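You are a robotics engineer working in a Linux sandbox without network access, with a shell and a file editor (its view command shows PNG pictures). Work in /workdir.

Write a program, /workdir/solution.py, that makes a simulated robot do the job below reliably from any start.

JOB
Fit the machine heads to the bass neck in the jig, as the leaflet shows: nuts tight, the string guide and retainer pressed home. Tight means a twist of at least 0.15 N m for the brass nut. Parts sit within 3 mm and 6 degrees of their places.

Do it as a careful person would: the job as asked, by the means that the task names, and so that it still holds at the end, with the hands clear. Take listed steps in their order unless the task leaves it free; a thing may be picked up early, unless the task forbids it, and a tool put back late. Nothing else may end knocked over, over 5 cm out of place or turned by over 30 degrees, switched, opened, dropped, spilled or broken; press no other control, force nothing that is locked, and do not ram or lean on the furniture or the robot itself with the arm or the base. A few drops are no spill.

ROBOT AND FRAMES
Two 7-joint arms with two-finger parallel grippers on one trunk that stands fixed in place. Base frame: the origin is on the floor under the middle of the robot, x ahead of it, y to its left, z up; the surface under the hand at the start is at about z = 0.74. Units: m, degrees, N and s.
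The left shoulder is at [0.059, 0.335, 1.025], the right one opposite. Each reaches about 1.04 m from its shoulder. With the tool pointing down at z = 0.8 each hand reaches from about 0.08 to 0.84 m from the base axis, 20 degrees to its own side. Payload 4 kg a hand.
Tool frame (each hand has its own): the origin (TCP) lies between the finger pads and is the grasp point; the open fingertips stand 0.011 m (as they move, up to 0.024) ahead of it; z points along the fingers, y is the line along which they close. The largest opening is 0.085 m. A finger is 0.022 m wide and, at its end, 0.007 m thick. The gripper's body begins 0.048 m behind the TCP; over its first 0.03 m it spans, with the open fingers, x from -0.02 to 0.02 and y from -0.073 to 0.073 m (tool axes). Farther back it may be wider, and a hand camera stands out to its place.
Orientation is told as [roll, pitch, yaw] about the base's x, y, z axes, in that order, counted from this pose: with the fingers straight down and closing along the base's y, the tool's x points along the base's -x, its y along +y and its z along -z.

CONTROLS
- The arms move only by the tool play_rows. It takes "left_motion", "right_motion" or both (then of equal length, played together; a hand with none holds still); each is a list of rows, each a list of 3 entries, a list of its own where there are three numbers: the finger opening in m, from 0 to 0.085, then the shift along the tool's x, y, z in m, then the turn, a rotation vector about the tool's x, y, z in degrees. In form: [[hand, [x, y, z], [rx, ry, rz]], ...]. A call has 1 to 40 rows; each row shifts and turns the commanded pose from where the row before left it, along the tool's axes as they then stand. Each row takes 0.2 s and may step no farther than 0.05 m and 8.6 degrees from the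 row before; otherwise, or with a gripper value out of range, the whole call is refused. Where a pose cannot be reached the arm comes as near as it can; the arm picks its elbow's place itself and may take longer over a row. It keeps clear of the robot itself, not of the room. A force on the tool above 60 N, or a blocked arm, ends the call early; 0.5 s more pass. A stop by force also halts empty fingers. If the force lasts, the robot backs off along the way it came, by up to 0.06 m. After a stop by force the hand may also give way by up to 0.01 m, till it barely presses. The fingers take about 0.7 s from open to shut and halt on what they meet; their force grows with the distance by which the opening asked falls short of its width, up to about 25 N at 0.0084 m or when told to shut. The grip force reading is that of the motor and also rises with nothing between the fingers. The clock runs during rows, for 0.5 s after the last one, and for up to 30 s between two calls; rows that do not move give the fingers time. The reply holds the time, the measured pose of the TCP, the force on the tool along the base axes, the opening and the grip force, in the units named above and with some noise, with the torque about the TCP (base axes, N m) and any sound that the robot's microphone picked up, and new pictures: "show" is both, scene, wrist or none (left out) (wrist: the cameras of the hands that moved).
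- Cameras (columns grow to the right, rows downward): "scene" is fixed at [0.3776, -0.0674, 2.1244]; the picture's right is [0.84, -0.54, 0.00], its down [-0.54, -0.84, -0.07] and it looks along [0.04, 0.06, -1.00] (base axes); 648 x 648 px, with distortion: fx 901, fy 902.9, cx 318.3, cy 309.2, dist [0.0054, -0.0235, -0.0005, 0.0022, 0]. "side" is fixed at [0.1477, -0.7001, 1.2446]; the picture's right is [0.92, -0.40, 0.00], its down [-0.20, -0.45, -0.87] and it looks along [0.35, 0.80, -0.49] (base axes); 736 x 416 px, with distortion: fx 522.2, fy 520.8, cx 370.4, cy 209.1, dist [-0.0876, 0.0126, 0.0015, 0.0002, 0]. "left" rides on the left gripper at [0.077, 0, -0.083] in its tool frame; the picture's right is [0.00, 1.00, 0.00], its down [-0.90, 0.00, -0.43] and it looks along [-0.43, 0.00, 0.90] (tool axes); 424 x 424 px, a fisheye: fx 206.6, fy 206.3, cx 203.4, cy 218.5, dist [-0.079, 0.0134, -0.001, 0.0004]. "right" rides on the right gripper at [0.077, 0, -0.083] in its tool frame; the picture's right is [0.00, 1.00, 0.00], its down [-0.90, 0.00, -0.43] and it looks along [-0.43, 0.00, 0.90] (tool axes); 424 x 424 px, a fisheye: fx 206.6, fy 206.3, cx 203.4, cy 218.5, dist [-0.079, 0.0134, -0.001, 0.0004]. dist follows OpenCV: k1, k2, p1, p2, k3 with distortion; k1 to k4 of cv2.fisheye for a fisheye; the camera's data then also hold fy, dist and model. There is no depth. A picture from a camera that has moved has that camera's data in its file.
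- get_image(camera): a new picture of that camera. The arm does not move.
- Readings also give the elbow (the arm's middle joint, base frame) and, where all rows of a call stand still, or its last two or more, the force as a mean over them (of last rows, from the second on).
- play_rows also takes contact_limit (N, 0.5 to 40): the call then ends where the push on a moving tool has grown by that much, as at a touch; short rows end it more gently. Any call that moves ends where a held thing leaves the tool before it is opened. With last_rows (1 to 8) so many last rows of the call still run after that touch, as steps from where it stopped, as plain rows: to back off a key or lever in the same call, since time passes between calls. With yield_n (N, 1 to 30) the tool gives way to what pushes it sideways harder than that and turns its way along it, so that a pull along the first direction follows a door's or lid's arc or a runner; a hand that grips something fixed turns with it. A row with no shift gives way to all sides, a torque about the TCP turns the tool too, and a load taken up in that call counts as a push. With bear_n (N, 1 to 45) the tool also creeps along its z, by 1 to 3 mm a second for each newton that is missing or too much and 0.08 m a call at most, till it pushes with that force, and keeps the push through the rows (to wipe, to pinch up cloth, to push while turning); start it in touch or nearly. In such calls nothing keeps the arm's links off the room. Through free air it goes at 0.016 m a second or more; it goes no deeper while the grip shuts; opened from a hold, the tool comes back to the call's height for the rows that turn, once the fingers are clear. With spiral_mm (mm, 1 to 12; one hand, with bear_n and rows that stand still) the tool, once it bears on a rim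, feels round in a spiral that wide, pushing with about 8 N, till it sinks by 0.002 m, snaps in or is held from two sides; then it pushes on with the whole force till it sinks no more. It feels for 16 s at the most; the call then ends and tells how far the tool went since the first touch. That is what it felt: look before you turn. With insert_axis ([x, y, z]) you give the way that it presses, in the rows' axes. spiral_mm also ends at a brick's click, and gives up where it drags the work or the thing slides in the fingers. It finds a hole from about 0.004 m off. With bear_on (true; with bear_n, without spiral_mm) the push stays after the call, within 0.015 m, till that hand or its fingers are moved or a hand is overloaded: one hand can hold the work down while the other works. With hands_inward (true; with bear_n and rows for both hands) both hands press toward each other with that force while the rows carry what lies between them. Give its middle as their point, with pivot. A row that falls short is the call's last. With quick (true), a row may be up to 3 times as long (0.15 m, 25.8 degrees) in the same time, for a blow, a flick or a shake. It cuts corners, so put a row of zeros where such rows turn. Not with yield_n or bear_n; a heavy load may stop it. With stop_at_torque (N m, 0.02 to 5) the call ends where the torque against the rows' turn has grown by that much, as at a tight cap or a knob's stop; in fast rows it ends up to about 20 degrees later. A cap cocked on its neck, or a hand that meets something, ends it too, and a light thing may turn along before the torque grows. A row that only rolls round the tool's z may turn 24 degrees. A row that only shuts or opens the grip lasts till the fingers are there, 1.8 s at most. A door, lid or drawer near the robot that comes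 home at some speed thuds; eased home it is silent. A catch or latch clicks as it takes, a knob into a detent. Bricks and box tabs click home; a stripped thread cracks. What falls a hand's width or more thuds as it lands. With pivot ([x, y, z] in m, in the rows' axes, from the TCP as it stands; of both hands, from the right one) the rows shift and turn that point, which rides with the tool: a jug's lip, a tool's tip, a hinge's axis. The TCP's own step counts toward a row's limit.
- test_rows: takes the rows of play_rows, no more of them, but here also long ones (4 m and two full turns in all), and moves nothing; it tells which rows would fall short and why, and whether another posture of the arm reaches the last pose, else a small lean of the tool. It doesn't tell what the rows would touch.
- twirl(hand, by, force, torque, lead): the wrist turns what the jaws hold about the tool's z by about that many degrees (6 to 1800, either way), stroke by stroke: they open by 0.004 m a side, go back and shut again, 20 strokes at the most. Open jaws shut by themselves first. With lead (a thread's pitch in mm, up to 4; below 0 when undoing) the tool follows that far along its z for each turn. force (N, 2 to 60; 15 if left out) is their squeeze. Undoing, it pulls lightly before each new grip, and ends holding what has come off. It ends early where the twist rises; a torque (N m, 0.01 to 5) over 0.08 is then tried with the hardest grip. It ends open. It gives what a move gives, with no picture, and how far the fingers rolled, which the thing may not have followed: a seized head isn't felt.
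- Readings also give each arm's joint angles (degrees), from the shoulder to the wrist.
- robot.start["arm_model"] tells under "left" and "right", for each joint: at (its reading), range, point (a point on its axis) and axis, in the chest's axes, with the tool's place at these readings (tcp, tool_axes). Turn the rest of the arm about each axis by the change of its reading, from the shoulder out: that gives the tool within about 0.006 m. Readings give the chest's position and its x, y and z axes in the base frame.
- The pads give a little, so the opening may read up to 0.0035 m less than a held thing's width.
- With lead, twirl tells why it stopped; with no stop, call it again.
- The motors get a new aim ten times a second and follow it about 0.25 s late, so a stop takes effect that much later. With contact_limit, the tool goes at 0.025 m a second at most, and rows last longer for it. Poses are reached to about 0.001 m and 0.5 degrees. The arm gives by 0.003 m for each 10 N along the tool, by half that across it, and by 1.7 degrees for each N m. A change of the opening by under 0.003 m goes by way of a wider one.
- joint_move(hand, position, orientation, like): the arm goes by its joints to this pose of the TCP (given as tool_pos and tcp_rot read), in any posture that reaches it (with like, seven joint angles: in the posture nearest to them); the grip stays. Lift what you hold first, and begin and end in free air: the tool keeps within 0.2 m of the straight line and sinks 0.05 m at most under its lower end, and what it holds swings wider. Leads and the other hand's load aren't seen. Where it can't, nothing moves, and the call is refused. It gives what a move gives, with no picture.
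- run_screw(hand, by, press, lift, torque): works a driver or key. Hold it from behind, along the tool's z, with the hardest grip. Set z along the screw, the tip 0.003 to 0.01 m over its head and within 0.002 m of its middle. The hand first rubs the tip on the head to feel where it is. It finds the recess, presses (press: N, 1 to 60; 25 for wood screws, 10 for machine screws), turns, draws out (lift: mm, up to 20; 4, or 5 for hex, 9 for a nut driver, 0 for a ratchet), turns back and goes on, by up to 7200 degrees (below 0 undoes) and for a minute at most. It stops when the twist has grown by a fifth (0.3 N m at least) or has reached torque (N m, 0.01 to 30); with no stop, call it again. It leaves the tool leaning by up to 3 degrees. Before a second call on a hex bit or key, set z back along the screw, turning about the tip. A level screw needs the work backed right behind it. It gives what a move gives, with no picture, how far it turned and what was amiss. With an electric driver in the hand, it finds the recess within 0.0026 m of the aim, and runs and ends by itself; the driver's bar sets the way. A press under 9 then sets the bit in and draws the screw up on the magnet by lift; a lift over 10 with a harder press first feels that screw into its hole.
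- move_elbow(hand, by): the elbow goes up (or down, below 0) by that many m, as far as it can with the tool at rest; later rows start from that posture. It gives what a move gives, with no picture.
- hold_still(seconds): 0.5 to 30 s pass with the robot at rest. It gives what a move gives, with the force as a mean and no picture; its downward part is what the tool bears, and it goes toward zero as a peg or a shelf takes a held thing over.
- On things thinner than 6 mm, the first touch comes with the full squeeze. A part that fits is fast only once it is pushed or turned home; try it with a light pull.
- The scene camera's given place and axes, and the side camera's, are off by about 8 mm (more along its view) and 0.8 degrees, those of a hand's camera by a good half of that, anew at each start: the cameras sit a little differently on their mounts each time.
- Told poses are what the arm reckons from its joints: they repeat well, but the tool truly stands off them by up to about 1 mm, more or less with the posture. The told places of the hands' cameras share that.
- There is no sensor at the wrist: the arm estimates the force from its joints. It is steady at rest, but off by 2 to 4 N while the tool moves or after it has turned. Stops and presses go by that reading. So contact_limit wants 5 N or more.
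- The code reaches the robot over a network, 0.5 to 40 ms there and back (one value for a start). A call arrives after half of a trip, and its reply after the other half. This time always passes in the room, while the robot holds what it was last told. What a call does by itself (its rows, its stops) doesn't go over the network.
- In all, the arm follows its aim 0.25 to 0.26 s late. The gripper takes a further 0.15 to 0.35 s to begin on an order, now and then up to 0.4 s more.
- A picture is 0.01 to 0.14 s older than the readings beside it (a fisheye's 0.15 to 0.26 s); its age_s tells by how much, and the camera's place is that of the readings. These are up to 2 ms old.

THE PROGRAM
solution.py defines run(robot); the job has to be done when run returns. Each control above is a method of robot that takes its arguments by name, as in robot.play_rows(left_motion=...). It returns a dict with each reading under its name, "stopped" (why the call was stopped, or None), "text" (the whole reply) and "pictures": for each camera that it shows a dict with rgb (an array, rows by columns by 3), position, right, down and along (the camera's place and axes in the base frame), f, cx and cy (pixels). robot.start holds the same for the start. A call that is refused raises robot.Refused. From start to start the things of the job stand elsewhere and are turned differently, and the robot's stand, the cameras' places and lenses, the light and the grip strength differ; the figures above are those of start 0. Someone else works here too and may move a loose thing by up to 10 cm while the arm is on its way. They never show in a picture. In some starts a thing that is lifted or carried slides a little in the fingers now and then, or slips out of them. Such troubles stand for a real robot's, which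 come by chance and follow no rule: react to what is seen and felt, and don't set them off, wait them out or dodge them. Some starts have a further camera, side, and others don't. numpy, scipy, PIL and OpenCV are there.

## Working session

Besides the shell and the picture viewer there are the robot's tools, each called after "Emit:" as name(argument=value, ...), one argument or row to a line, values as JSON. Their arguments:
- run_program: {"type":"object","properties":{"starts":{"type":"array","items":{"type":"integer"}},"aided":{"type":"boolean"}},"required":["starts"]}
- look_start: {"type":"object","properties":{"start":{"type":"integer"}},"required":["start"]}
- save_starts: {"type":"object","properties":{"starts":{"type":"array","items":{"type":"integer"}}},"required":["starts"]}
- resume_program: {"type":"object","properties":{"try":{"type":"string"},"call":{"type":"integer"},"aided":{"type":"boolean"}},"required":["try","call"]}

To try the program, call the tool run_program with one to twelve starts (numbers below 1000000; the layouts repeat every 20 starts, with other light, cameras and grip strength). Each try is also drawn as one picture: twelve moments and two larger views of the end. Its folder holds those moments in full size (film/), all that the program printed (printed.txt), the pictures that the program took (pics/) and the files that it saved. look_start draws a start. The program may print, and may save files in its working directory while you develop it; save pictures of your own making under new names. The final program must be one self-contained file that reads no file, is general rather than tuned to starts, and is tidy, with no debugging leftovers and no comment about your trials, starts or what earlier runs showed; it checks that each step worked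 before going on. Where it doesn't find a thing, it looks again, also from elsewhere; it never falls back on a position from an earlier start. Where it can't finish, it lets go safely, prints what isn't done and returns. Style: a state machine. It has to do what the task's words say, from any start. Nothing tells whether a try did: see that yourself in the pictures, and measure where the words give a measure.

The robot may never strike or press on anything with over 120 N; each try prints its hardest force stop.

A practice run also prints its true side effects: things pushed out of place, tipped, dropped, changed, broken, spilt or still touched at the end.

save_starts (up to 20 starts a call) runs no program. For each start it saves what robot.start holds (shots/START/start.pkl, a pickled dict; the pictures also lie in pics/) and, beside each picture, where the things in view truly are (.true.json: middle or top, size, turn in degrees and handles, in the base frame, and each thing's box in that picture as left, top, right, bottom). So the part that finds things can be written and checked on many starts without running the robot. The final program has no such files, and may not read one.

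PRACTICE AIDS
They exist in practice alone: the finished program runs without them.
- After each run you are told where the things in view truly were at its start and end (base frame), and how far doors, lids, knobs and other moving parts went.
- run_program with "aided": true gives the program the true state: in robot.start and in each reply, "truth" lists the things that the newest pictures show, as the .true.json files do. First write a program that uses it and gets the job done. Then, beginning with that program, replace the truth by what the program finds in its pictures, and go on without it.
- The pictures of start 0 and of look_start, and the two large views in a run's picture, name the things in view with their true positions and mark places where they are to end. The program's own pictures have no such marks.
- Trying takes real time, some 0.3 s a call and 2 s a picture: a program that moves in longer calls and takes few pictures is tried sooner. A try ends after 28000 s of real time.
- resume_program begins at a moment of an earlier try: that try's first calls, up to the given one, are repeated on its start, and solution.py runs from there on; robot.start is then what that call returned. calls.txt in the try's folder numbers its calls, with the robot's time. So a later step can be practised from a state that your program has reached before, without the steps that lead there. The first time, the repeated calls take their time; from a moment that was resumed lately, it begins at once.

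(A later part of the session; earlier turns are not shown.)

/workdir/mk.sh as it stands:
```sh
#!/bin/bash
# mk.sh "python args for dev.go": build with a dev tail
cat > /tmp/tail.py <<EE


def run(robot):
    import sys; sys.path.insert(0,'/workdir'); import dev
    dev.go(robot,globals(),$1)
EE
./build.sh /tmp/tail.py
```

```bash
cd /workdir && cat src/70_job.py
```

```text
# ---------------------------------------------------------------- the job

@dataclass(eq=False)
class Seat:
    """Where a part belongs, in the frame of the jig or of the neck. `doubted` says that the part did
    not take to being fastened and needs another look."""
    kind: Kind
    base: Kind
    offset: np.ndarray
    part: Thing = None
    fastened: bool = False
    doubted: bool = False
    done: bool = False
    tries: int = 0

    @property
    def awaits_fastening(self):
        return self.kind in FASTENING and not self.fastened and not self.doubted


def seats_in_order():
    return ([Seat(HEAD, JIG, pose(x, y, PLATE_TOP, 90 * np.sign(y))) for x, y in POSTS]
            + [Seat(NECK, JIG, pose(z=PLATE_TOP + GEARBOX_HEIGHT))]
            + [Seat(WASHER, NECK, pose(x, y, HEADSTOCK_TOP)) for x, y in POSTS]
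            + [Seat(NUT, NECK, pose(x, y, HEADSTOCK_TOP + 1.5)) for x, y in POSTS]
            + [Seat(GUIDE, NECK, pose(SLOT_X, 0, 19)), Seat(RETAINER, NECK, pose(PIN_HOLE_X, 0, 7))])


class State(Enum):
    CHOOSE = auto()
    ORIENT = auto()
    CALIBRATE = auto()
    SURVEY = auto()
    REVIEW = auto()
    SEARCH = auto()
    LOCATE = auto()
    PLAN = auto()
    PICK = auto()
    SET_ASIDE = auto()
    FIT = auto()
    CHECK = auto()
    TIGHTEN = auto()
    PRESS = auto()
    RECOVER = auto()
    FINISH = auto()
    END = auto()


SMALL_KINDS = (HEAD, GUIDE, WASHER, NUT, RETAINER)
FASTENING = {NUT: State.TIGHTEN, GUIDE: State.PRESS, RETAINER: State.PRESS}
SURE_SCORE = {JIG: 0.15, LEAFLET: 0.12, BOARD: 0.15, NECK: 0.2, HEAD: 0.2, WASHER: 0.3, NUT: 0.22, GUIDE: 0.28,
              RETAINER: 0.22}
SEATED_SCORE = 0.11
MOST_TRIES = 22
NUT_WIDTH = 21.0
NUT_OPENING = 33.0
TIGHT_TWIST = 0.15
STROKE = 240.0
PRESS_FORCE = 32.0
PROBES = [(0, 0)] + [apply(pose(yaw=yaw), (reach, 0, 0))[:2]
                     for reach, yaws in ((1.1, (0, 180, 90, 270)), (2.2, range(0, 360, 45))) for yaw in yaws]


class Assembly:
    """The state machine. Each state is the method of its name and gives the next state."""

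    def __init__(self, robot):
        self.rig = Rig(robot)
        self.arms = [Arm(self.rig, "right"), Arm(self.rig, "left")]
        self.bench = Bench()
        self.planner = Planner(self.bench)
        self.seats = seats_in_order()
        self.seat = self.seats[0]
        self.surveys = []
        self.heads_reviewed = False
        self.part = None
        self.obstacle = None
        self.clearing = False
        self.move = None
        self.grasp = None
        self.setbacks_in_a_row = 0

    def run(self):
        state = State.CHOOSE
        while state is not State.END:
            try:
                state = getattr(self, state.name.lower())()
                self.setbacks_in_a_row = 0
            except (Setback, self.rig.robot.Refused) as setback:
                print(f"{state.name.lower()}: {setback}")
                self.setbacks_in_a_row += 1
                state = State.RECOVER if self.setbacks_in_a_row < 5 else State.FINISH

    # What is known

    def place_of(self, seat):
        return self.bench.one(seat.base).place @ seat.offset

    def loose_parts(self):
        seated = [seat.part for seat in self.seats]
        return [thing for thing in self.bench.things if thing.kind in HANDLING and thing not in seated]

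    def missing(self, kind):
        return sum(seat.kind is kind for seat in self.seats) - len(self.bench.all(kind))

    def is_sure(self, kind, sighting):
        """Whether a sighting is good enough to act on. Each fruitless survey lowers the bar, and it is
        low for a part that has stuck fast at its seat."""
        if kind is self.seat.kind and kind.small and apart(sighting.place, self.place_of(self.seat)) < 4:
            return sighting.score > LEAST_SCORE
        return sighting.score > SURE_SCORE[kind] * 0.87 ** self.surveys[1:].count(kind)

    def reserved(self):
        return [Thing(seat.kind, self.place_of(seat)) for seat in self.seats if seat.base is JIG]

    def forget(self, thing):
        self.bench.things = [other for other in self.bench.things if other is not thing]

    def in_the_way(self, thing):
        """Whether a loose part lies where the present one is to go, or would be hard to get at afterwards."""
        fitted = Thing(self.seat.kind, self.place_of(self.seat))
        gap = thing.gap_to(fitted)
        if not thing.kind.small:
            return gap < 4
        if gap > 25 or self.seat.base is NECK and thing.middle[2] < fitted.place[2, 3]:
            return False
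        others = [other for other in self.bench.near(thing.middle, 170, thing) if other.kind is not NECK]
        before, after = (self.planner.pick_cost(thing, self.arms, around) for around in (others, others + [fitted]))
        return gap < 2 or after > before + 1.5

    # Moving and looking

    @property
    def arm(self):
        return self.arms[0]

    @property
    def crosswise(self):
        """The yaw for a second pair of pictures, a quarter turn from the first."""
        return yaw_of(self.arm.aim) + 90 * self.arm.side

    def use(self, arm):
        """Make an arm the working one and get the other out of its way."""
        self.arms.sort(key=lambda other: other is not arm)
        self.arms[1].park()
        return arm

    def travel(self, arm, goal, opening):
        """Take an empty hand to a goal; its fingers move only once they are clear of everything."""
        first, *rest = self.planner.route(arm, goal)
        if first[2, 3] > arm.aim[2, 3] + 10:
            arm.move(first)
        arm.move(*rest, opening=opening)

    def carry(self, goal):
        load = apply(inverse(self.grasp), self.part.kind.shape.points) - (0, 0, self.part.kind.sag)
        self.arm.move(*self.planner.route(self.arm, goal, [load]), stride=25 if self.part.kind.small else 15)
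        self.confirm_hold()

    def confirm_hold(self):
        if not self.arm.holds(self.move.pick.grip.width):
            raise Setback(f"the {self.part.kind.name} is not in the fingers")

    def let_go(self):
        self.part.place, self.grasp = self.arm.hand @ inverse(self.grasp), None
        self.arm.grip(self.move.pick.opening)
        self.withdraw()

    def withdraw(self):
        self.arm.rise(max(10, CLEAR_HEIGHT + 25 - self.arm.hand[2, 3]))

    def set_down(self, place):
        self.carry(raised(place @ self.grasp, self.part.kind.sag))
        self.arm.feel_to(raised(place @ self.grasp, -3))
        self.let_go()

    def look_from(self, arm, hands):
        views = []
        for hand in hands:
            self.travel(arm, hand, WIDE_OPEN)
            views.append(arm.look())
        return views

    def look_at(self, point, sides=(-70, 70), height=190, yaw=None, arms=None):
        """Pictures of a place, by the working arm unless the place is well on the other's side."""
        for arm in arms or sorted(self.arms, key=lambda arm: arm.side * point[1] < -170):
            hands = self.planner.viewpoints(arm, point, sides, height, yaw)
            if hands:
                return self.without_leaflet(self.look_from(self.use(arm), hands))
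        return []

    def without_leaflet(self, views):
        for view, leaflet in product(views, self.bench.all(LEAFLET)):
            view.leave_out(leaflet)
        return views

    def refit(self, thing, views, spread, reach=3.0, about=None):
        """Correct a thing's pose if the pictures show it there; gives whether they do."""
        others = self.bench.near(thing.middle, 60 + thing.kind.marker.radius, thing)
        sighting = refine(thing.kind, thing.place, views, spread, reach, others, about)
        seen = sighting.match > 0.25 and (sighting.contrast > 0.3 or not thing.kind.small)
        if seen:
            thing.place = sighting.place
        return seen

    def add_large(self, kind, views):
        sighting = self.bench.find_large(kind, views)
        if self.is_sure(kind, sighting):
            self.bench.things.append(Thing(kind, sighting.place))

    # The states

    def choose(self):
        """Decide what comes next."""
        self.seat = next((seat for seat in self.seats if not seat.done), None)
        if self.seat is None or self.seat.tries >= MOST_TRIES:
            return State.FINISH
        self.seat.tries += 1
        kind = self.seat.kind
        if not self.bench.one(JIG):
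            return State.ORIENT
        if not all(arm.calibrated for arm in self.arms):
            return State.CALIBRATE
        if self.seat.part:
            self.part = self.seat.part
            return FASTENING[kind] if self.seat.awaits_fastening else State.CHECK
        loose = sorted(self.loose_parts(), key=lambda part: apart(part.place, self.place_of(self.seat)))
        self.part = next((part for part in loose if part.kind is kind), None)
        if self.part is None or kind is NECK and NECK not in self.surveys:
            return State.SURVEY if self.surveys.count(kind) < 5 else State.FINISH
        obstacles = [part for part in loose
                     if part is not self.part and (part is self.obstacle or self.in_the_way(part))]
        self.part = self.obstacle if self.obstacle in obstacles else (obstacles + [self.part])[0]
        self.clearing, self.obstacle = bool(obstacles), None
        return State.REVIEW if kind is NECK and not (obstacles or self.heads_reviewed) else State.LOCATE

    def orient(self):
        """Find the jig, and the leaflet behind it, from high above."""
        attempt = self.seat.tries - 1
        arm = self.use(self.arms[attempt > 0])
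        x = 480 + 50 * wrap(attempt // 2, 3)
        views = self.look_from(arm, [pose(x, arm.side * y, 310, arm.side * 10, -8) for y in (300, 100, -90)])
        self.bench.things.clear()
        self.add_large(JIG, views)
        self.add_large(LEAFLET, views)
        return State.CHOOSE

    def calibrate(self):
        """Learn how a camera sits on its hand from pictures taken all round the jig."""
        arm, jig = min(self.arms, key=lambda arm: arm.calibrated), self.bench.one(JIG)
        views = [view for yaw, side, height in ((0, 90, 240), (100, 65, 190), (200, 70, 220))
                 for view in self.look_at(jig.place[:3, 3], (-side, side), height, arm.side * yaw, [arm])]
        place, mount, match = fit_mount(views, jig.place, arm.mount)
        if len(views) < 3 or match < 0.3:
            self.forget(jig)
            raise Setback("the jig does not look right from nearby")
        jig.place, arm.mount, arm.calibrated = place, mount, True
        return State.CHOOSE

    def survey(self):
        """Go over the whole bench, from other places each time, and bring the list of parts up to date."""
        shift, yaw = 50 * wrap(len(self.surveys), 3), 20 + 45 * (len(self.surveys) % 4)
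        self.surveys.append(self.seat.kind)
        views, origin = [], self.bench.one(JIG).place[:3, 3] + (shift / 2, shift, 0)
        for column, y in enumerate((280, 100, -80, -260, -440)[::self.arm.side]):
            for x in (-130, 0, 130)[::(-1) ** column]:
                arm = max(self.arms, key=lambda arm: arm.side * (origin[1] + y))
                hands = self.planner.viewpoints(arm, origin + (x, y, 0), (0,), 230, arm.side * yaw)
                views += self.look_from(self.use(arm), hands)
        for leaflet in self.bench.all(LEAFLET):
            self.refit(leaflet, views, (8, 8, 0, 0, 0, 2), 8)
        self.take_stock(self.without_leaflet(views))
        return State.CHOOSE

    def take_stock(self, views):
        bench = self.bench
        if not bench.one(BOARD):
            self.add_large(BOARD, views)
            for board in bench.all(BOARD):
                board.place = max(board.place, board.place @ pose(yaw=180),
                                  key=lambda place: sum(contrast_of(WASHER, place @ rib, views) for rib in RIBS))
        for part in self.loose_parts():
            sighting = bench.locate(part.kind, views, part.middle, 8, part)
            part.place = sighting.place
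            if sighting.score < LEAST_SCORE or part.kind is NECK and sighting.match < GOOD_MATCH:
                self.forget(part)
        if self.missing(NECK):
            self.add_large(NECK, views)
        if bench.one(NECK) and not bench.one(CRADLE):
            bench.things.append(Thing(CRADLE, bench.one(NECK).place))
        bench.chart(views)
        for kind in SMALL_KINDS:
            if self.missing(kind) > 0:
                sightings = bench.find_small(kind, views, self.missing(kind))
                bench.things += [Thing(kind, sighting.place) for sighting in sightings]
        bench.chart(views)
        for kind in SMALL_KINDS:
            if not self.missing(kind) and kind not in bench.foreign:
                bench.note_foreign(kind, views)

    def review(self):
        """The machine heads stand loose until the neck is on, so each try with the neck begins with
        another check of them. A neck that lies over them goes back on its cradle first."""
        heads = [seat for seat in self.seats if seat.kind is HEAD]
        if any(self.part.gap_to(seat.part) < 1 for seat in heads):
            self.clearing = True
            return State.LOCATE
        for seat in heads:
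            seat.done = False
        self.heads_reviewed = True
        return State.CHOOSE

    def search(self):
        """Look for the part all round the place where it was last."""
        kind, last = self.part.kind, self.part.middle
        self.forget(self.part)
        views = self.look_at(last, (-85, 85), 210)
        views += self.look_at(last, (-85, 85), 210, self.crosswise)
        if kind is NECK:
            self.add_large(NECK, views)
            return State.CHOOSE
        found = [Thing(kind, sighting.place) for sighting in self.bench.find_small(kind, views, 1)
                 if self.is_sure(kind, sighting)]
        self.bench.things += found
        return State.CHOOSE if found else State.SURVEY

    def locate(self):
        """Measure how the part lies now: from two sides, and from two more if it is a hard case."""
        part = self.part
        views = self.look_at(part.middle)
        sighting = self.bench.locate(part.kind, views, part.middle, 14, part)
        tilted = max(tilt_of(sighting.place), tilt_of(part.place)) > 5
        hard = tilted or self.planner.tried_before(part) or not self.is_sure(part.kind, sighting)
        if hard and part.kind.small and sighting.score > LEAST_SCORE:
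            views += self.look_at(part.middle, yaw=self.crosswise)
            sighting = self.bench.locate(part.kind, views, part.middle, 14, part)
        if not self.is_sure(part.kind, sighting):
            print(f"locate: the {part.kind.name} is not where it was seen")
            return State.SEARCH
        part.place = sighting.place
        return State.PLAN

    def plan(self):
        """Work out the way to the seat; failing that, or for a part in the way, to a free spot."""
        part, planner, seat = self.part, self.planner, self.place_of(self.seat)
        arms = [arm for arm in self.arms if part.kind.small or arm.side * part.place[1, 0] >= 0]
        self.move = None if self.clearing else planner.move_to_seat(part, arms, seat)
        if self.move is None:
            self.clearing = True
            self.move = (planner.move_aside if part.kind.small else planner.shift_neck)(part, arms, self.reserved())
        if self.move is None or planner.tried_before(part) > 1:
            self.obstacle = planner.hindrance(part, arms, self.loose_parts())
        if self.move is None or self.obstacle:
            raise Setback(f"there is no room to take hold of the {part.kind.name}")
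        return State.PICK

    def pick(self):
        """Take hold of the part, after a last look at it between the open fingers."""
        part, pick = self.part, self.move.pick
        arm, self.heads_reviewed = self.use(pick.arm), False
        self.travel(arm, raised(part.place @ pick.grasp, 62 if part.kind is HEAD else 36), pick.opening)
        seen = self.refit(part, self.without_leaflet([arm.look()]), (0.7, 0.7, 0, 0, 0, 30 / part.kind.shape.radius))
        goal, confirmed = part.place @ pick.grasp, seen or self.planner.tried_before(part)
        self.planner.tried_picks.append(goal)
        if not confirmed:
            raise Setback(f"the {part.kind.name} is no longer between the fingers")
        touch_down = self.planner.room(goal, pick.grip.width, self.bench.near(part.middle, 30, part)) < 1
        if arm.feel_to(raised(goal, 12), limit=9, stride=5):
            raise Setback(f"the hand met something over the {part.kind.name}")
        arm.home_in(raised(goal, 12))
        if arm.feel_to(raised(goal, -5 * touch_down), stride=2):
            if arm.hand[2, 3] > goal[2, 3] + 3:
                raise Setback(f"the fingers met something beside the {part.kind.name}")
            arm.ease_off(pick.grip.ease)
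        self.grasp = inverse(part.place) @ at_height(goal, arm.hand[2, 3])
        arm.grip(pick.grip.width - pick.grip.squeeze)
        self.confirm_hold()
        lifted = raised(arm.aim, 3)
        freed = pose(*self.planner.way_out(part)) @ lifted
        arm.move(lifted, freed, raised(freed, 15), stride=6)
        self.confirm_hold()
        return State.SET_ASIDE if self.clearing else State.FIT

    def set_aside(self):
        self.set_down(self.move.target)
        return State.SEARCH

    def fit(self):
        """Bring the part over its seat, see how both stand, and feel it in. A part that keeps stopping
        just short has most likely slid in the fingers and is down already."""
        arm, part, seat, handling = self.arm, self.part, self.seat, HANDLING[self.part.kind]
        turned = pose(yaw=yaw_of(self.move.target) - yaw_of(self.place_of(seat)))
        self.carry(raised(self.place_of(seat) @ turned @ self.grasp, handling.entry + part.kind.sag))
        self.sight_over_seat()
        goal, height = self.place_of(seat) @ turned @ self.grasp, handling.entry + 4
        for number, probe in enumerate(PROBES):
            aim = pose(*probe) @ goal
            arm.home_in(raised(aim, height))
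            arm.feel_to(raised(aim, -2.5), stride=2)
            self.confirm_hold()
            height = arm.hand[2, 3] - goal[2, 3]
            if height < handling.slack + min(0.7 * number, 3):
                self.let_go()
                return State.CHECK
            arm.ease_off(2)
            height += 2
        raise Setback(f"the {part.kind.name} does not go into its seat")

    def sight_over_seat(self):
        """See how the part lies in the hand and where its seat is. The neck takes the other hand's camera."""
        (arm, helper), part, origin = self.arms, self.part, self.part.place
        place = arm.hand @ inverse(self.grasp)
        if part.kind.small:
            views, spread, reach = [arm.look()], (0.6, 0.4, 2, 1, 5, 1), 5
        else:
            gripper = Thing(Kind("gripper", gripper_shape(WIDE_OPEN), "black"), arm.hand)
            hands = self.planner.viewpoints(helper, apply(place, (-50, 0, 0)), (-55, 55), 260, others=[gripper])
            views, spread, reach = self.look_from(helper, hands), (2, 1, 3, 1.5, 3, 1), 12
            helper.park()
        part.place = place
        grip_point = apply(arm.hand, (0, 0, 5 - tip_depth(arm.opening)))
        self.refit(part, self.without_leaflet(views), spread, reach, pose(*grip_point, yaw_of(arm.hand)))
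        self.refit(self.bench.one(self.seat.base), views, (0.5, 0.5, 0, 0, 0, 0.1))
        self.grasp, part.place = inverse(part.place) @ arm.hand, origin

    def check(self):
        """Look whether the part sits in its seat: from two sides, and from two more if it does not seem to."""
        seat, part = self.seat, self.part
        middle = apply(self.place_of(seat), part.kind.marker.middle)
        views = self.look_at(middle)
        sighting = self.sight_in_seat(views)
        if not self.sits_right(sighting):
            sighting = self.sight_in_seat(views + self.look_at(middle, yaw=self.crosswise))
        sits_right, seat.doubted = self.sits_right(sighting), False
        if sits_right:
            part.place, seat.part, seat.done = sighting.place, part, not seat.awaits_fastening
            return State.CHOOSE
        seat.part, seat.fastened = None, False
        if sighting.score < SEATED_SCORE:
            print(f"check: the {part.kind.name} is not in its seat")
            return State.SEARCH
        part.place = sighting.place
        raise Setback(f"the {part.kind.name} does not sit right")

    def sits_right(self, sighting):
        error = change_between(self.place_of(self.seat), sighting.place)
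        height, tilt = (2.2 + HANDLING[self.seat.kind].slack, 14) if self.seat.awaits_fastening else (2.2, 6)
        return (sighting.score > SEATED_SCORE and np.hypot(*error[:2]) < 2.7 and error[2] < height
                and tilt_of(sighting.place) < tilt)

    def sight_in_seat(self, views):
        kind, place = self.seat.kind, self.place_of(self.seat)
        heights = np.arange(0, HANDLING[kind].slack + 5, 3.3)
        yaws = (0, 20, 40) if kind is NUT else (0,)
        guesses = [place @ pose(z=height, yaw=yaw) for height, yaw in product(heights, yaws)]
        return best_fit(kind, views, guesses, [place[2, 3]], self.bench.near(place[:3, 3], 90, self.part))

    def tighten(self):
        """Run the nut down stroke by stroke, then turn with the hardest grip till the twist is enough."""
        axis = raised(self.place_of(self.seat), tip_depth(NUT_OPENING))
        arm, start = self.planner.work_pose(self.arms, axis, yaw_of(self.part.place) + 30, STROKE)
        self.travel(self.use(arm), raised(start, 20), NUT_OPENING)
        self.refit(self.bench.one(NECK), self.without_leaflet([arm.look()]), (0.5, 0.5, 0, 0, 0, 0.1))
        start[:2, 3] = self.place_of(self.seat)[:2, 3]
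        arm.home_in(raised(start, 8))
        if not arm.feel_to(raised(start, -7), stride=1) or arm.hand[2, 3] > start[2, 3] + 2:
            raise Setback("the fingers do not find the headstock beside the nut")
        start = at_height(start, arm.hand[2, 3] + 2.8)
        self.run_down(start)
        self.seat.fastened = any(self.final_turn(start) >= TIGHT_TWIST for _ in range(3))
        self.withdraw()
        if not self.seat.fastened:
            raise Setback("the nut is not tight yet")
        return State.CHECK

    def run_down(self, start):
        """Turn the nut until it stands and the fingers ride over its corners."""
        arm = self.arm
        for stroke in range(16):
            sink = 2.0 if stroke < 3 else 0.7
            arm.home_in(raised(start, sink), tolerance=0.7)
            arm.grip(NUT_WIDTH - SQUEEZE)
            if not arm.holds(NUT_WIDTH + 1):
                break
            widths = []
            for angle in (STROKE - 40, 20, 20):
                arm.roll(angle, sink=sink * angle / STROKE)
                widths.append(arm.opening)
            arm.grip(NUT_OPENING)
            arm.roll(-STROKE, sink=-sink)
            if np.ptp(widths) > 0.9:
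                return
        self.seat.doubted = True
        raise Setback("the nut does not run down its thread")

    def final_turn(self, start):
        """Turn slowly till the nut's corners force the shut fingers apart; gives the twist that this took."""
        arm = self.arm
        arm.home_in(start)
        arm.grip(0)
        arm.roll(70, step=3)
        turned, least, twists = 70, arm.opening, [arm.twist]
        while turned < STROKE - 5 and not (least < NUT_WIDTH + 1 and arm.opening > least + 1.2):
            arm.roll(4, step=2)
            turned, least = turned + 4, min(least, arm.opening)
            twists.append(arm.twist)
        arm.grip(NUT_OPENING)
        twist = np.mean(sorted(twists[-5:])[-2:]) - arm.twist
        arm.roll(-turned)
        return twist

    def press(self):
        """Press the part home with the shut fingertips, and feel whether it is down."""
        kind = self.seat.kind
        top = raised(self.place_of(self.seat), kind.shape.high[2] + tip_depth(0))
        arm, goal = self.planner.work_pose(self.arms, top, yaw_of(top) + 90)
        self.travel(self.use(arm), raised(goal, HANDLING[kind].slack + 12), 0)
        arm.home_in(raised(goal, HANDLING[kind].slack + 5))
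        arm.feel_to(raised(goal, -3))
        arm.press(PRESS_FORCE)
        self.seat.fastened = arm.hand[2, 3] < goal[2, 3] + 1.5
        self.withdraw()
        return State.CHECK

    def recover(self):
        """Get the hand empty and clear: a held part goes back where it came from, or else straight down."""
        arm = self.arm
        if self.grasp is None:
            arm.grip(max(arm.asked_opening, arm.opening + 6))
            self.withdraw()
            return State.CHOOSE
        self.arms[1].park()
        arm.grip(arm.asked_opening)
        if not arm.holds(arm.opening):
            self.let_go()
        elif self.setbacks_in_a_row == 1 and apart(arm.hand, self.part.place @ self.grasp) > 5:
            self.set_down(self.part.place)
        else:
            arm.feel_to(at_height(arm.aim, 15), stride=3)
            self.let_go()
        at_seat = not self.clearing and apart(self.part.place, self.place_of(self.seat)) < 25
        return State.CHECK if at_seat else State.SEARCH

    def finish(self):
        """Take the hands clear and say what is left to do."""
        for arm in self.arms:
            try:
                arm.park()
            except (Setback, self.rig.robot.Refused) as setback:
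                print(f"finish: {setback}")
        left = [seat.kind.name for seat in self.seats if not seat.done]
        print(f"Not done: {', '.join(left)}." if left else "All parts are fitted.")
        return State.END


def run(robot):
    Assembly(robot).run()
```

```bash
cd /workdir && cp solution.py v/solution_c8.py && rm -rf v/src_c8 && cp -r src v/src_c8 && sed -n 120,140p dev.py; cat br.sh lg.sh cl.sh ev.sh; ./mk.sh "drops={4:0.6},until=5"
```

```text
        job.choose=lambda:(job.__dict__.pop('choose'),G['State'][job.first.upper()])[1]
    try: job.run()
    except Exception: R.log(traceback.format_exc()); print(traceback.format_exc()[-600:])
    print('done',sum(s.done for s in job.seats),'of 15; setbacks',sum(l.startswith('!!') for l in open('log.txt')))
#!/bin/bash
# brief log
./lg.sh $1 1 '$' ${2:-120} | grep "^ mv\|^!!\|DROP\|find_small\|^== survey\|^== fini\|^ seat\|^SAY \(loc\|check\|Not\)" | sed 's/Setback//; s/ > find_small/ fs/; s/ -> .*//; s/^\( seat [a-z]*\) [^ ]* \([^=]*\)=.*off/\1 \2 /' | uniq
#!/bin/bash
# lg.sh RUN_START from to : state-level lines
d=$(printf "runs/%03d_start%s" ${1%_*} ${1#*_})
grep -v '^  #' $d/log.txt | grep -v '^== plan' | sed 's/machine head/head/g; s/string //g; s/, /,/g; s/ > refine/ ~/; s/ > best_move/ mv/; s/ > sight_in_seat/ seat/; s/ > locate/ loc/; s/-0\.0/0/g; s/\.0\([],]\)/\1/g; s/ cpu[0-9]*//' | sed -n "${2:-1},${3:-\$}p" | cut -c1-${4:-210}
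#!/bin/bash
# cl.sh RUN_START from to : call lines
d=$(printf "runs/%03d_start%s" ${1%_*} ${1#*_})
awk -v a=$2 -v b=$3 '/^  #/{n=substr($1,2)+0} n>=a&&n<=b&&/^  #/' $d/log.txt | sed 's/^  //; s/-0\.0\([],]\)/0\1/g; s/\.0\([],]\)/\1/g' | if [ -z "$4" ]; then sed 's/ M[-0-9.]* q\[[^]]*\] e[0-9]*//'; else cat; fi | cut -c1-220
#!/bin/bash
# ev.sh RUN_START [before after]: lines around each setback
./lg.sh $1 1 '$' 400 | grep -v "^SAY [a-z_]*: \(the \(left\|right\)\|there\)\|leaflet\|^== recover" | sed 's/; the commanded pose is now the measured one//; s/the \(left\|right\) hand fell short of its goal //; s/stopped in row [0-9]* ([a-z]* hand): //; s/Setback//' | awk '/^== survey/{s=1} /^== /&&!/^== survey/{s=0} !(s&&/^ loc/)' | grep -B${2:-3} -A${3:-8} '^!!\|^SAY' | cut -c1-${4:-150}
```

```bash
cd /workdir && cat src/50_arm.py src/60_plan.py
```

```text
# ---------------------------------------------------------------- the arms

TOOL_AXES = np.diag([-1.0, 1.0, -1.0])
ROWS_PER_CALL = 40
ROW_TURN = 8.2
EASY_POSTURE = [0, 25, -35, 80, 15, 78, 120]
SQUEEZE = 9.0
MOST_SIDE_FORCE = 12.0


class Rig:
    """The robot with its newest readings."""

    def __init__(self, robot):
        self.robot = robot
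        self.readings = dict(robot.start)

    def call(self, control, **arguments):
        reply = getattr(self.robot, control)(**arguments)
        self.readings.update(reply)
        return reply


class Arm:
    """One arm with its gripper and camera. `aim` follows the pose that the robot was last told."""

    def __init__(self, rig, name):
        self.rig = rig
        self.name = name
        self.side = 1 if name == "left" else -1
        self.parking = pose(500, 540 * self.side, 330, 60 * self.side)
        self.calibrated = False
        self.aim = self.hand
        self.asked_opening = min(WIDE_OPEN, self.opening)
        start = rig.robot.start
        self.mount = inverse(self.hand) @ told_camera_pose(start["pictures"][name])
        model = start["arm_model"][name]
        chest = frame(np.transpose(start["chest axes"]), np.multiply(start["chest position"], 1000) - BENCH_ORIGIN)
        joints = apply(chest, np.multiply([*model["point"], model["tcp"]], 1000))[[1, 3, 5, 7]]
        self.shoulder = joints[0]
        self.upper_arm, self.forearm, self.wrist_length = np.linalg.norm(np.diff(joints, axis=0), axis=1)

    def reading(self, name):
        return np.asarray(self.rig.readings[f"{self.name}_{name}"], float)

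    @property
    def hand(self):
        roll, pitch, yaw = self.reading("tcp_rot")
        return pose(*(self.reading("tool_pos") * 1000 - BENCH_ORIGIN), yaw, pitch, roll)

    @property
    def opening(self):
        return float(self.reading("grip_width")) * 1000

    @property
    def twist(self):
        """The torque about the vertical. It has an offset that depends on the arm's posture."""
        return self.reading("moment")[2]

    # What the arm can reach

    def posture(self, hand):
        """For a hand pose, with the elbow up and a little out: the reach left over, the bend of the
        wrist, and how far the last joint is wound from its stop."""
        line = apply(hand, (0, 0, self.wrist_length)) - self.shoulder
        span, way = np.linalg.norm(line), unit(line)
        spare = self.upper_arm + self.forearm - span
        along = min((span ** 2 + self.upper_arm ** 2 - self.forearm ** 2) / (2 * span), self.upper_arm)
        outward = self.side * unit(np.cross((0, 0, 1), way))
        bulge = unit(self.side * np.cross(way, outward) + 0.45 * outward)
        forearm = hand[:3, :3].T @ unit(line - along * way - np.sqrt(self.upper_arm ** 2 - along ** 2) * bulge)
        winding = self.side * -np.degrees(np.arctan2(forearm[1], forearm[0]))
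        return spare, np.degrees(np.arccos(-forearm[2])), (winding + 15) % 360 - 15

    def strain(self, hand):
        """How awkward a hand pose is: 0 when easy, infinite when out of reach."""
        spare, bend, winding = self.posture(hand)
        least_winding = np.interp(spare, (20, 100), (15, -10))
        if spare < 6 or spare > 470 or bend > 108 or not least_winding < winding < 335:
            return np.inf
        return max(0, 35 - spare) / 10 + max(0, 30 - winding, winding - 300) / 15

    # Motion

    def path(self, start, end, stride):
        """Hand poses from start to end, the last joint going the way round that it can."""
        yaw = wrap(yaw_of(end) - yaw_of(start))
        wound = self.side * (self.posture(end)[2] - self._winding(start))
        if abs(yaw) > 10 or apart(start, end) > 40:
            yaw += 360 * round((wound - yaw) / 360)
        leans = [turn_vector(pose(yaw=-yaw_of(p))[:3, :3] @ p[:3, :3]) for p in (start, end)]
        shift = end[:3, 3] - start[:3, 3]
        angle = np.hypot(yaw, np.linalg.norm(leans[1] - leans[0]))
        count = int(max(np.linalg.norm(shift) / stride, angle / ROW_TURN)) + 1
        pace = np.ones(count) if count < 3 else np.r_[0.35, 0.65, np.ones(count - 2), 0.65, 0.35]
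        return [frame(pose(yaw=yaw_of(start) + share * yaw)[:3, :3] @ turn(leans[0] + share * (leans[1] - leans[0])),
                      start[:3, 3] + share * shift) for share in np.cumsum(pace) / pace.sum()]

    def _winding(self, hand):
        """The winding at a pose; near the present one it is read from the joint."""
        reckoned = self.posture(hand)[2]
        if apart(hand, self.hand) > 20 or abs(wrap(yaw_of(hand) - yaw_of(self.hand))) > 20:
            return reckoned
        return 180 - self.reading("joint angles")[6]

    def _rows(self, goals, stride):
        rows, here = [], self.aim
        for goal in goals:
            for there in self.path(here, goal, stride):
                step = inverse(here) @ there
                rows.append([self.asked_opening / 1000, (TOOL_AXES @ step[:3, 3] / 1000).tolist(),
                             (TOOL_AXES @ turn_vector(step[:3, :3])).tolist()])
                here = there
        return rows

    def _still_rows(self, count):
        return [[self.asked_opening / 1000, [0.0] * 3, [0.0] * 3] for _ in range(count)]

    def _play(self, rows, **options):
        """Play rows; gives the reason if they were stopped."""
        for first in range(0, len(rows), ROWS_PER_CALL):
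            motion = {f"{self.name}_motion": rows[first:first + ROWS_PER_CALL]}
            stopped = self.rig.call("play_rows", **motion, **options)["stopped"]
            if stopped:
                return stopped
        return None

    def move(self, *goals, stride=35.0, opening=None):
        """Go through the goals in free air."""
        if opening is not None:
            self.asked_opening = float(opening)
        stopped = self._play(self._rows(goals, stride) + self._still_rows(1))
        miss = change_between(goals[-1], self.hand)
        if stopped or np.linalg.norm(miss[:3]) > 5 or np.linalg.norm(miss[3:]) > 2:
            self.aim = self.hand
            raise Setback(f"the {self.name} hand fell short of its goal ({stopped or 'out of reach'})")
        self.aim = nudged(goals[-1], 0.3 * miss)

    def rise(self, height, stride=20.0):
        """Come straight up out of a contact, after which the told pose is only roughly known."""
        stopped = self._play(self._rows([raised(self.aim, height)], stride) + self._still_rows(1))
        self.aim = self.hand
        if stopped:
            raise Setback(f"the {self.name} hand could not rise ({stopped})")

    def park(self):
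        """Go high and out to the side, and undo there any twist that the shoulder has got into."""
        if apart(self.hand, self.parking) > 50:
            self.move(at_height(self.aim, max(self.aim[2, 3], 130)), at_height(self.aim, 200), self.parking, stride=48)
        swing, lift = self.reading("joint angles")[:2]
        if lift < 0 or abs(swing) > 100:
            self.rig.call("joint_move", hand=self.name, position=((self.parking[:3, 3] + BENCH_ORIGIN) / 1000).tolist(),
                          orientation=[0.0, 0.0, float(yaw_of(self.parking))], like=EASY_POSTURE)
            self.aim = self.hand

    def home_in(self, goal, tolerance=0.3):
        """Go to the goal and work off what the friction in the joints leaves, unless something is in the way."""
        self.move(goal, stride=12)
        for _ in range(6):
            if apart(goal, self.hand) < tolerance or np.hypot(*self.reading("contact_force")[:2]) > MOST_SIDE_FORCE:
                break
            self.aim = nudged(self.aim, 0.3 * change_between(self.aim, self.hand))
            self.move(goal)

    def feel_to(self, goal, limit=6.0, stride=1.5):
        """Go to the goal unless something is touched on the way; gives whether it was."""
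        start = self.aim
        if not self._play(self._rows([goal], stride), contact_limit=limit):
            self.aim = goal
            return False
        way = change_between(start, goal)
        self.aim = nudged(start, way * (change_between(start, self.hand)[:3] @ way[:3]) / (way[:3] @ way[:3] + 1e-9))
        return True

    def ease_off(self, height):
        """Come up a little out of a touch."""
        self._play(self._rows([raised(self.aim, height)], 2))
        self.aim = raised(self.aim, height)

    def press(self, force):
        """Push along the fingers with a force."""
        self._play(self._still_rows(10), bear_n=force)
        self.aim = self.hand

    def grip(self, opening):
        self.asked_opening = float(np.clip(opening, 0, WIDE_OPEN))
        self._play(self._still_rows(2))

    def holds(self, width):
        """Whether the fingers are squeezing something of about that width."""
        return self.asked_opening + 2.5 < self.opening < width + 4.2

    def roll(self, angle, step=24.0, sink=0.0):
        """Turn clockwise about the fingers, advancing along them by `sink`; gives the reason if stopped."""
        count = int(np.ceil(abs(angle) / step))
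        row = [self.asked_opening / 1000, [0.0, 0.0, sink / count / 1000], [0.0, 0.0, angle / count]]
        stopped = self._play([row] * count)
        self.aim = self.hand if stopped else self.aim @ pose(z=-sink, yaw=-angle)
        return stopped

    def look(self):
        picture = self.rig.call("get_image", camera=self.name)["pictures"][self.name]
        return View(picture, self.hand, self.mount, self.opening)


# ---------------------------------------------------------------- how the parts are handled

@dataclass
class Grip:
    """A way to hold a part: a point of it, the hand's yaws about it, the width there, how far the
    fingertips may reach past the point (best first) and the gap on each side of the open fingers.
    The point may lie `sides` off the middle of the pads. Fingers that have touched down rise by `ease`
    before they close to `squeeze` less than the width. The part's tilt must lie within `tilts`. With a
    `roll` of 90 the fingers close on its top and bottom."""
    point: tuple
    yaws: range
    width: float
    bites: tuple
    gap: float
    cost: float = 0.0
    sides: tuple = (0, -4, 4, -8, 8)
    pitches: tuple = tuple(range(-180, 180, 15))
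    ease: float = 0.7
    squeeze: float = SQUEEZE
    tilts: tuple = (0, 180)
    roll: float = 0.0


@dataclass
class Handling:
    """A part first meets its seat `entry` mm over it, may be let go `slack` mm over it, and fits it at
    `seat_yaws`. It goes there straight from a tilt of up to `direct_tilt`, and when set down it comes to
    rest upright from a tilt of up to `righting_tilt`."""
    grips: list
    entry: float
    slack: float
    seat_yaws: range
    direct_tilt: float
    righting_tilt: float


# The rounded fingertips ride over a washer that lies flat, unless they bear on their corners and squeeze gently.
CORNER_PINCH = Grip((0, 0, 1), range(0, 360, 15), 24, (0.7,), 5.5, cost=5, sides=(-10.5, 10.5),
                    pitches=(14, -14, 25, -25, 35, -35, 48, -48), ease=-2.5, squeeze=4.5, tilts=(0, 8))
LOW_PINCH = Grip((0, 0, 1), range(0, 360, 15), 24, (2.2,), 5.5, cost=1.5, ease=-2.5, squeeze=4.5)
HANDLING = {
    HEAD: Handling([Grip((0, 0, 11), range(0, 360, 180), 28, (4.5, 3), 8),
                    Grip((0, 0, 30), range(0, 360, 15), 13.6, (8, 4), 8, cost=2)], 5, 3.5, range(1), 12, 16),
    NECK: Handling([Grip((x, 0, 15), range(0, 360, 180), 47.5, (11, 8), 12, abs(x - 188) / 10, pitches=(0,))
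                    for x in (188, 170, 206)], 43.5, 3.5, range(1), 30, 5),
    WASHER: Handling([Grip((0, 0, 1), range(0, 360, 15), 24.8, (5, 3.5), 5.5), LOW_PINCH, CORNER_PINCH],
                     28.5, 6.5, range(0, 360, 30), 50, 60),
    NUT: Handling([Grip((0, 0, 4), range(30, 360, 60), 21, (4.5, 2.6, 1, -1.5), 6.5),
                   Grip((0, 0, 4), range(0, 360, 60), 24, (4.5, 2.6, 1), 6.5, cost=2),
                   Grip((0, 0, 4), range(0, 360, 60), 24, (-1.5,), 6.5, cost=11),
                   Grip((0, 0, 4), range(0, 360, 180), 8, (2, -3), 8, cost=3, tilts=(60, 120), roll=90)],
                  27, 9.5, range(0, 360, 30), 12, 45),
    GUIDE: Handling([Grip((0, 0, 7), range(90, 360, 180), 5.3, (3.5,), 8),
                     Grip((0, 0, 6.5), range(0, 360, 180), 44, (3, 2.2), 7, cost=2),
                     Grip((0, 0, 6.5), range(0, 360, 180), 44, (2.2,), 7, cost=3, sides=(-9.3, 9.3), ease=0)]
                    + [Grip((0, y, 5.1), range(0, 360, 180), 10.3, (2.2,), 7, abs(y) / 10, tilts=(45, 135), roll=90)
                       for y in (0, -13, 13)],
                    6, 3.8, range(0, 360, 180), 12, 17),
    RETAINER: Handling([Grip((0, 0, 16), range(0, 360, 15), 16.8, (4.2, 2.6), 6.5)],
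                       8, 6.9, range(0, 360, 30), 100, 100),
}


@dataclass
class Pick:
    """`grasp` is the hand's pose in the part's frame."""
    cost: float
    arm: Arm
    grasp: np.ndarray
    grip: Grip
    opening: float


@dataclass
class Move:
    cost: float
    pick: Pick
    target: np.ndarray


# ---------------------------------------------------------------- planning

CLEAR_HEIGHT = 82.0
MOST_LEAN = 62.0
MOST_COST = 26.0


class Planner:
    """Chooses hand poses that the arms can reach and that keep clear of what is on the bench."""

    def __init__(self, bench):
        self.bench = bench
        self.tried_picks = []

    def tried_before(self, part):
        """How often a hand has already come for the part where it lies now."""
        return sum(part.distance(apply(hand, [(0, 0, -20)]))[0] < 8 for hand in self.tried_picks)

    def room(self, hand, opening, things):
        """The least distance of the gripper from the bench top, the wall and some things."""
        gripper = gripper_shape(round(opening))
        points, own = apply(hand, gripper.points), inverse(hand)
        room = min([points[:, 2].min()] + [LEAFLET.shape.high[0] - apply(inverse(leaflet.place), points)[:, 0].max()
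                                           for leaflet in self.bench.all(LEAFLET)])
        for thing in things:
            distance = thing.distance(points).min()
            if 0 < distance < 30:
                distance = min(distance, gripper.distance(apply(own @ thing.place, thing.kind.shape.points)).min())
            room = min(room, distance - (3 if thing.kind is LEAFLET else 0))
            if room <= 0:
                break
        return room

    def crowding(self, pick, part, others):
        """The cost of coming down on a part and closing the fingers; infinite if something is in the way."""
        hand, room = part.place @ pick.grasp, np.inf
        for height, opening in [(2, pick.opening), (2, pick.grip.width), (14, pick.opening), (30, pick.opening)]:
            room = min(room, self.room(raised(hand, height), opening, others + [part] * (opening > pick.grip.width)))
            if room < 1.8:
                return np.inf
        return 1.5 * max(0, 3.3 - room) + self.clutter_cost(hand, pick.opening)

    def clutter_cost(self, hand, opening):
        points = apply(hand, gripper_shape(round(opening)).points)
        clutter = self.bench.read(self.bench.clutter, points)
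        return np.max(clutter * (clutter > points[:, 2] + 2)) / 8

    @staticmethod
    def awkwardness(arm, hand):
        strain = max(arm.strain(hand), arm.strain(at_height(hand, max(hand[2, 3], CLEAR_HEIGHT + 35))))
        return strain + tilt_of(hand) / 15 + max(0, -arm.side * hand[1, 3]) / 250

    def picks(self, part, arms):
        """All ways to take hold of a part that an arm can reach, cheapest first; the first arm is preferred."""
        picks = []
        grips = [grip for grip in HANDLING[part.kind].grips if grip.tilts[0] <= tilt_of(part.place) <= grip.tilts[1]]
        for grip, arm in product(grips, arms):
            for yaw, pitch in product(grip.yaws, grip.pitches):
                centred = pose(*grip.point, roll=grip.roll) @ pose(yaw=yaw, pitch=pitch)
                hand = part.place @ centred @ pose(z=tip_depth(grip.width))
                cost = self.awkwardness(arm, hand) if tilt_of(hand) < MOST_LEAN else np.inf
                if cost > MOST_COST:
                    continue
                cost += grip.cost + 0.6 * arms.index(arm) + abs(arm.posture(hand)[2] - arm.posture(arm.aim)[2]) / 400
                cost += sum(1.5 for tried in self.tried_picks
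                            if apart(tried, hand) < 20 and np.linalg.norm(change_between(tried, hand)) < 20)
                for bite, side, narrow in product(grip.bites, grip.sides, (False, True)):
                    off_centre = abs(side) - abs(grip.sides[0])
                    extra = 0.4 * (grip.bites[0] - bite) + 0.2 * off_centre + 0.03 * off_centre ** 2 + 0.8 * narrow
                    grasp = centred @ frame(np.eye(3), (side, 0, tip_depth(grip.width) - bite))
                    picks.append(Pick(cost + extra, arm, grasp, grip, grip.width + grip.gap * (2 - narrow)))
        return sorted(picks, key=lambda pick: pick.cost)

    def best_move(self, part, arms, targets):
        """The cheapest way to take a part to one of the poses that `targets` gives, with costs, for a pick."""
        best = Move(MOST_COST, None, None)
        around = self.bench.near(part.middle, 170 + part.kind.shape.radius, part)
        for pick in self.picks(part, arms):
            if pick.cost >= best.cost:
                break
            so_far = pick.cost + self.crowding(pick, part, around)
            if so_far >= best.cost:
                continue
            moves = []
            for cost, target in targets(pick):
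                spin = abs(pick.arm.posture(target @ pick.grasp)[2] - pick.arm.posture(part.place @ pick.grasp)[2])
                if part.kind.small or spin < 120:
                    cost += so_far + self.awkwardness(pick.arm, target @ pick.grasp) + spin / 400
                    moves.append(Move(cost, pick, target))
            for move in sorted(moves, key=lambda move: move.cost):
                if move.cost < best.cost:
                    others = self.bench.near(move.target[:3, 3], 170 + part.kind.shape.radius, part)
                    move.cost += self.crowding(pick, Thing(part.kind, move.target), others)
                    best = min(best, move, key=lambda move: move.cost)
        return best if best.pick else None

    def move_to_seat(self, part, arms, seat):
        """The move's target is the pose over the seat at which the part may be let go."""
        handling = HANDLING[part.kind]
        if tilt_of(part.place) > handling.direct_tilt:
            return None
        targets = [(0, seat @ pose(z=handling.slack, yaw=yaw)) for yaw in handling.seat_yaws]
        return self.best_move(part, arms, lambda pick: targets)

    def move_aside(self, part, arms, reserved):
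        """A move that sets a part down on a free spot away from the reserved places: upright if it can be
        done, else as it lies, with its top toward the side from which a leaning hand can right it."""
        spot = self.bench.free_spot(part, reserved)
        tilt = tilt_of(part.place)
        most_tilt = HANDLING[part.kind].righting_tilt if tilt < 110 else tilt - 65
        swing = wrap(self.open_side(part, spot, arms) - np.degrees(np.arctan2(*part.place[1::-1, 2])))

        def on_spot(place):
            points = apply(place, part.kind.shape.points)
            return pose(*spot - apply(place, part.kind.shape.middle)[:2], -points[:, 2].min()) @ place

        def targets(pick):
            for yaw, pitch in product((30, 90, 150), np.arange(-67.5, 68, 7.5)):
                place = pose(yaw=yaw * pick.arm.side, pitch=pitch) @ inverse(pick.grasp)
                for fall in (0, 2.5, 5) if tilt_of(place) < most_tilt else ():
                    yield 2.5 * (tilt_of(place) / most_tilt) ** 2 + fall / 2, raised(on_spot(place), fall)
            if np.linalg.norm(spot - part.middle[:2]) > 50 or abs(swing) > 25:
                yield 13, on_spot(pose(yaw=swing) @ part.place)

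        return self.best_move(part, arms, targets)

    def open_side(self, part, spot, arms):
        """The direction in which a hand over a spot can lean with most ease."""
        others = self.bench.near((*spot, 0), 250, part)

        def cost(yaw):
            hand = pose(*spot, 12, yaw + 180, -55) @ pose(z=tip_depth(30), yaw=180)
            return (min(self.awkwardness(arm, hand) for arm in arms) + self.clutter_cost(hand, 50)
                    + 10 * (self.room(hand, 50, others) < 2))

        return min(range(0, 360, 30), key=cost)

    def shift_neck(self, neck, arms, reserved):
        """A move that puts the neck on its cradle, as far along it as it takes to be off the reserved places."""
        cradled = Thing(NECK, self.bench.one(CRADLE).place)
        others = reserved + [thing for thing in self.bench.things if thing.kind.small and cradled.gap_to(thing) > 6]
        places = [(abs(shift) / 20, cradled.place @ pose(shift)) for shift in (0, 20, -20, 35, -35, 50, -50, 70, -70)]
        targets = [(cost, place) for cost, place in places
                   if all(Thing(NECK, place).gap_to(other) > 6 for other in others)]
        return self.best_move(neck, arms, lambda pick: targets)

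    def pick_cost(self, part, arms, others):
        least = MOST_COST
        for pick in self.picks(part, arms):
            if pick.cost < least:
                least = min(least, pick.cost + self.crowding(pick, part, others))
        return least

    def hindrance(self, part, arms, loose):
        """The loose part, if any, without which this one would be much easier to get at."""
        around = self.bench.near(part.middle, 170 + part.kind.shape.radius, part)
        costs = {None: self.pick_cost(part, arms, around) - 2}
        for thing in around:
            if thing in loose and thing.gap_to(part) < 50:
                costs[thing] = self.pick_cost(part, arms, [other for other in around if other is not thing])
        return min(costs, key=costs.get)

    def way_out(self, part):
        """The shortest level shift after which a part can be lifted past whatever hangs over it."""
        if not part.kind.small:
            return np.zeros(3)
        points = apply(part.place, part.kind.shape.points)
        column = np.concatenate([points + (0, 0, height) for height in range(3, 60, 8)])
        others = self.bench.near(part.middle, 60 + part.kind.shape.radius, part)
        shifts = [apply(pose(yaw=yaw), (length, 0, 0)) for length in (8, 16, 26, 40) for yaw in range(0, 360, 45)]
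        for shift, gap in [(np.zeros(3), -1.5)] + [(shift, 2) for shift in shifts]:
            if all(other.distance(column + shift).min() > gap for other in others):
                return shift
        return np.zeros(3)

    @staticmethod
    def work_pose(arms, place, yaw, stroke=0.0):
        """The arm and the upright hand pose at a place, at the yaw give or take sixths of a turn, from which
        a clockwise stroke comes easiest."""
        options = []
        for arm, sixth in product(arms, range(6)):
            hands = [pose(*place[:3, 3], yaw + 60 * sixth - turned) for turned in np.linspace(0, stroke, 13)]
            winding = np.array([arm.posture(hand)[2] for hand in hands])
            cost = max(arm.strain(raised(hand, 20)) for hand in hands) + np.abs(winding - 165).max() / 100
            options.append((cost + 0.6 * arms.index(arm), arm, hands[0]))
        return min(options, key=lambda option: option[0])[1:]

    def viewpoints(self, arm, point, sides, height, yaw=None, others=()):
        """Hand poses that put the camera at a height over a point and to its sides, near a yaw if possible."""
        wanted = yaw_of(arm.aim) if yaw is None else yaw
        options = []
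        for yaw, pitch, lift in product(wanted + np.arange(-180, 180, 20), (0, -20, -40), (0, 40, 90)):
            hands = [pose(*point[:2], height + lift, yaw) @ pose(2.5 * pitch - 25, side, 0, 0, pitch)
                     @ pose(*-CAMERA_IN_HAND) for side in sides]
            cost = max(map(arm.strain, hands)) + abs(yaw - wanted) / 90 - pitch / 15 + lift / 25
            cost += sum(2 * self.bench.behind_neck(apply(hand, CAMERA_IN_HAND), point) for hand in hands)
            options.append((cost, [at_height(hand, max(hand[2, 3], CLEAR_HEIGHT + 25)) for hand in hands]))
        obstacles = self.bench.all(LEAFLET) + list(others)
        for cost, hands in sorted(options, key=lambda option: option[0]):
            if cost < np.inf and all(self.room(hand, WIDE_OPEN, obstacles) > 15 for hand in hands):
                return sorted(hands, key=lambda hand: apart(hand, arm.aim))
        return []

    def route(self, arm, goal, load=()):
        """Poses that lead up, over the parts and round the leaflet, and down to the goal. `load` are points
        of a held part in the hand's frame."""
        points = np.concatenate([gripper_shape(round(arm.opening)).points, gripper_shape(WIDE_OPEN).points, *load])[::3]
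        straight = [arm.aim] + arm.path(arm.aim, goal, 20)
        height = CLEAR_HEIGHT - min(apply(at_height(hand, 0), points)[:, 2].min() for hand in straight)
        detours = product(range(0, 301, 30), (0, 50, 100, 160), (len(straight) // 2, 0, -1))
        for lift, pull, where in sorted(detours, key=lambda detour: 3 * detour[0] + detour[1]):
            corners = [arm.aim] + [pose(-pull) @ straight[where]] * (pull > 0) + [goal]
            corners = [at_height(hand, max(hand[2, 3], height + lift)) for hand in corners]
            hands = [hand for leg in zip(corners, corners[1:]) for hand in arm.path(*leg, 20)]
            swept = np.concatenate([apply(hand, points) for hand in hands])
            if all(leaflet.distance(swept).min() > 12 for leaflet in self.bench.all(LEAFLET)):
                return corners + [goal]
        raise Setback("there is no way past the leaflet")
```

```bash
cd /workdir && tail -8 solution.py && ls runs | tail -4
```

```text
def run(robot):
    Assembly(robot).run()


def run(robot):
    import sys; sys.path.insert(0,'/workdir'); import dev
    dev.go(robot,globals(),drops={4:0.6},until=5)
041_start303
041_start318
042_start303
043_start303
```

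Emit:
run_program(
  starts=[103],
  aided=true,
)

```text
start 103: the program ran to its end; ended at 693 s after 414 calls; force stops 0; side effects: none; picture: runs/044_start103/film.png
truly, at the start (base frame, m): machine head middle [0.328, 0.325, 0.77], turned 19.0 degrees; machine head middle [0.449, 0.195, 0.77], turned -50.0 degrees; machine head middle [0.503, 0.321, 0.77], turned 137.0 degrees; machine head middle [0.56, 0.176, 0.77], turned -94.0 degrees; bass neck middle [0.331, -0.079, 0.774], turned -87.0 degrees; washer middle [0.606, -0.07, 0.758], turned -90.0 degrees; washer middle [0.606, -0.124, 0.758], turned -90.0 degrees; washer middle [0.606, -0.178, 0.758], turned -90.0 degrees; washer middle [0.606, -0.232, 0.758], turned -90.0 degrees; brass nut middle [0.487, -0.004, 0.756], turned -164.0 degrees; brass nut middle [0.736, -0.291, 0.744], turned 66.0 degrees; brass nut middle [0.402, -0.149, 0.744], turned -69.0 degrees; brass nut middle [0.612, -0.372, 0.744], turned -5.0 degrees; white string guide middle [0.669, 0.316, 0.745], turned 176.0 degrees; black string retainer middle [0.49, -0.309, 0.75], turned -100.0 degrees; green parts board middle [0.585, -0.19, 0.748], turned -90.0 degrees
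truly, at the end (base frame, m): machine head middle [0.436, 0.116, 0.78], turned -98.0 degrees; machine head middle [0.531, 0.115, 0.782], turned 90.0 degrees; machine head middle [0.429, 0.051, 0.776], turned -90.0 degrees; machine head middle [0.531, 0.051, 0.782], turned 90.0 degrees; bass neck middle [0.396, -0.079, 0.761], turned -83.0 degrees; washer middle [0.606, -0.07, 0.758], turned -90.0 degrees; washer middle [0.606, -0.124, 0.758], turned -90.0 degrees; washer middle [0.606, -0.178, 0.758], turned -90.0 degrees; washer middle [0.606, -0.232, 0.758], turned -90.0 degrees; brass nut middle [0.586, 0.195, 0.744], turned -120.0 degrees; brass nut middle [0.736, -0.291, 0.744], turned 66.0 degrees; brass nut middle [0.402, -0.149, 0.744], turned -69.0 degrees; brass nut middle [0.612, -0.372, 0.744], turned -5.0 degrees; white string guide middle [0.669, 0.316, 0.745], turned 176.0 degrees; black string retainer middle [0.335, -0.08, 0.752], turned -75.0 degrees; black power plug middle [0.462, 0.536, 0.746], turned -90.0 degrees
done 4 of 15; setbacks 18
```

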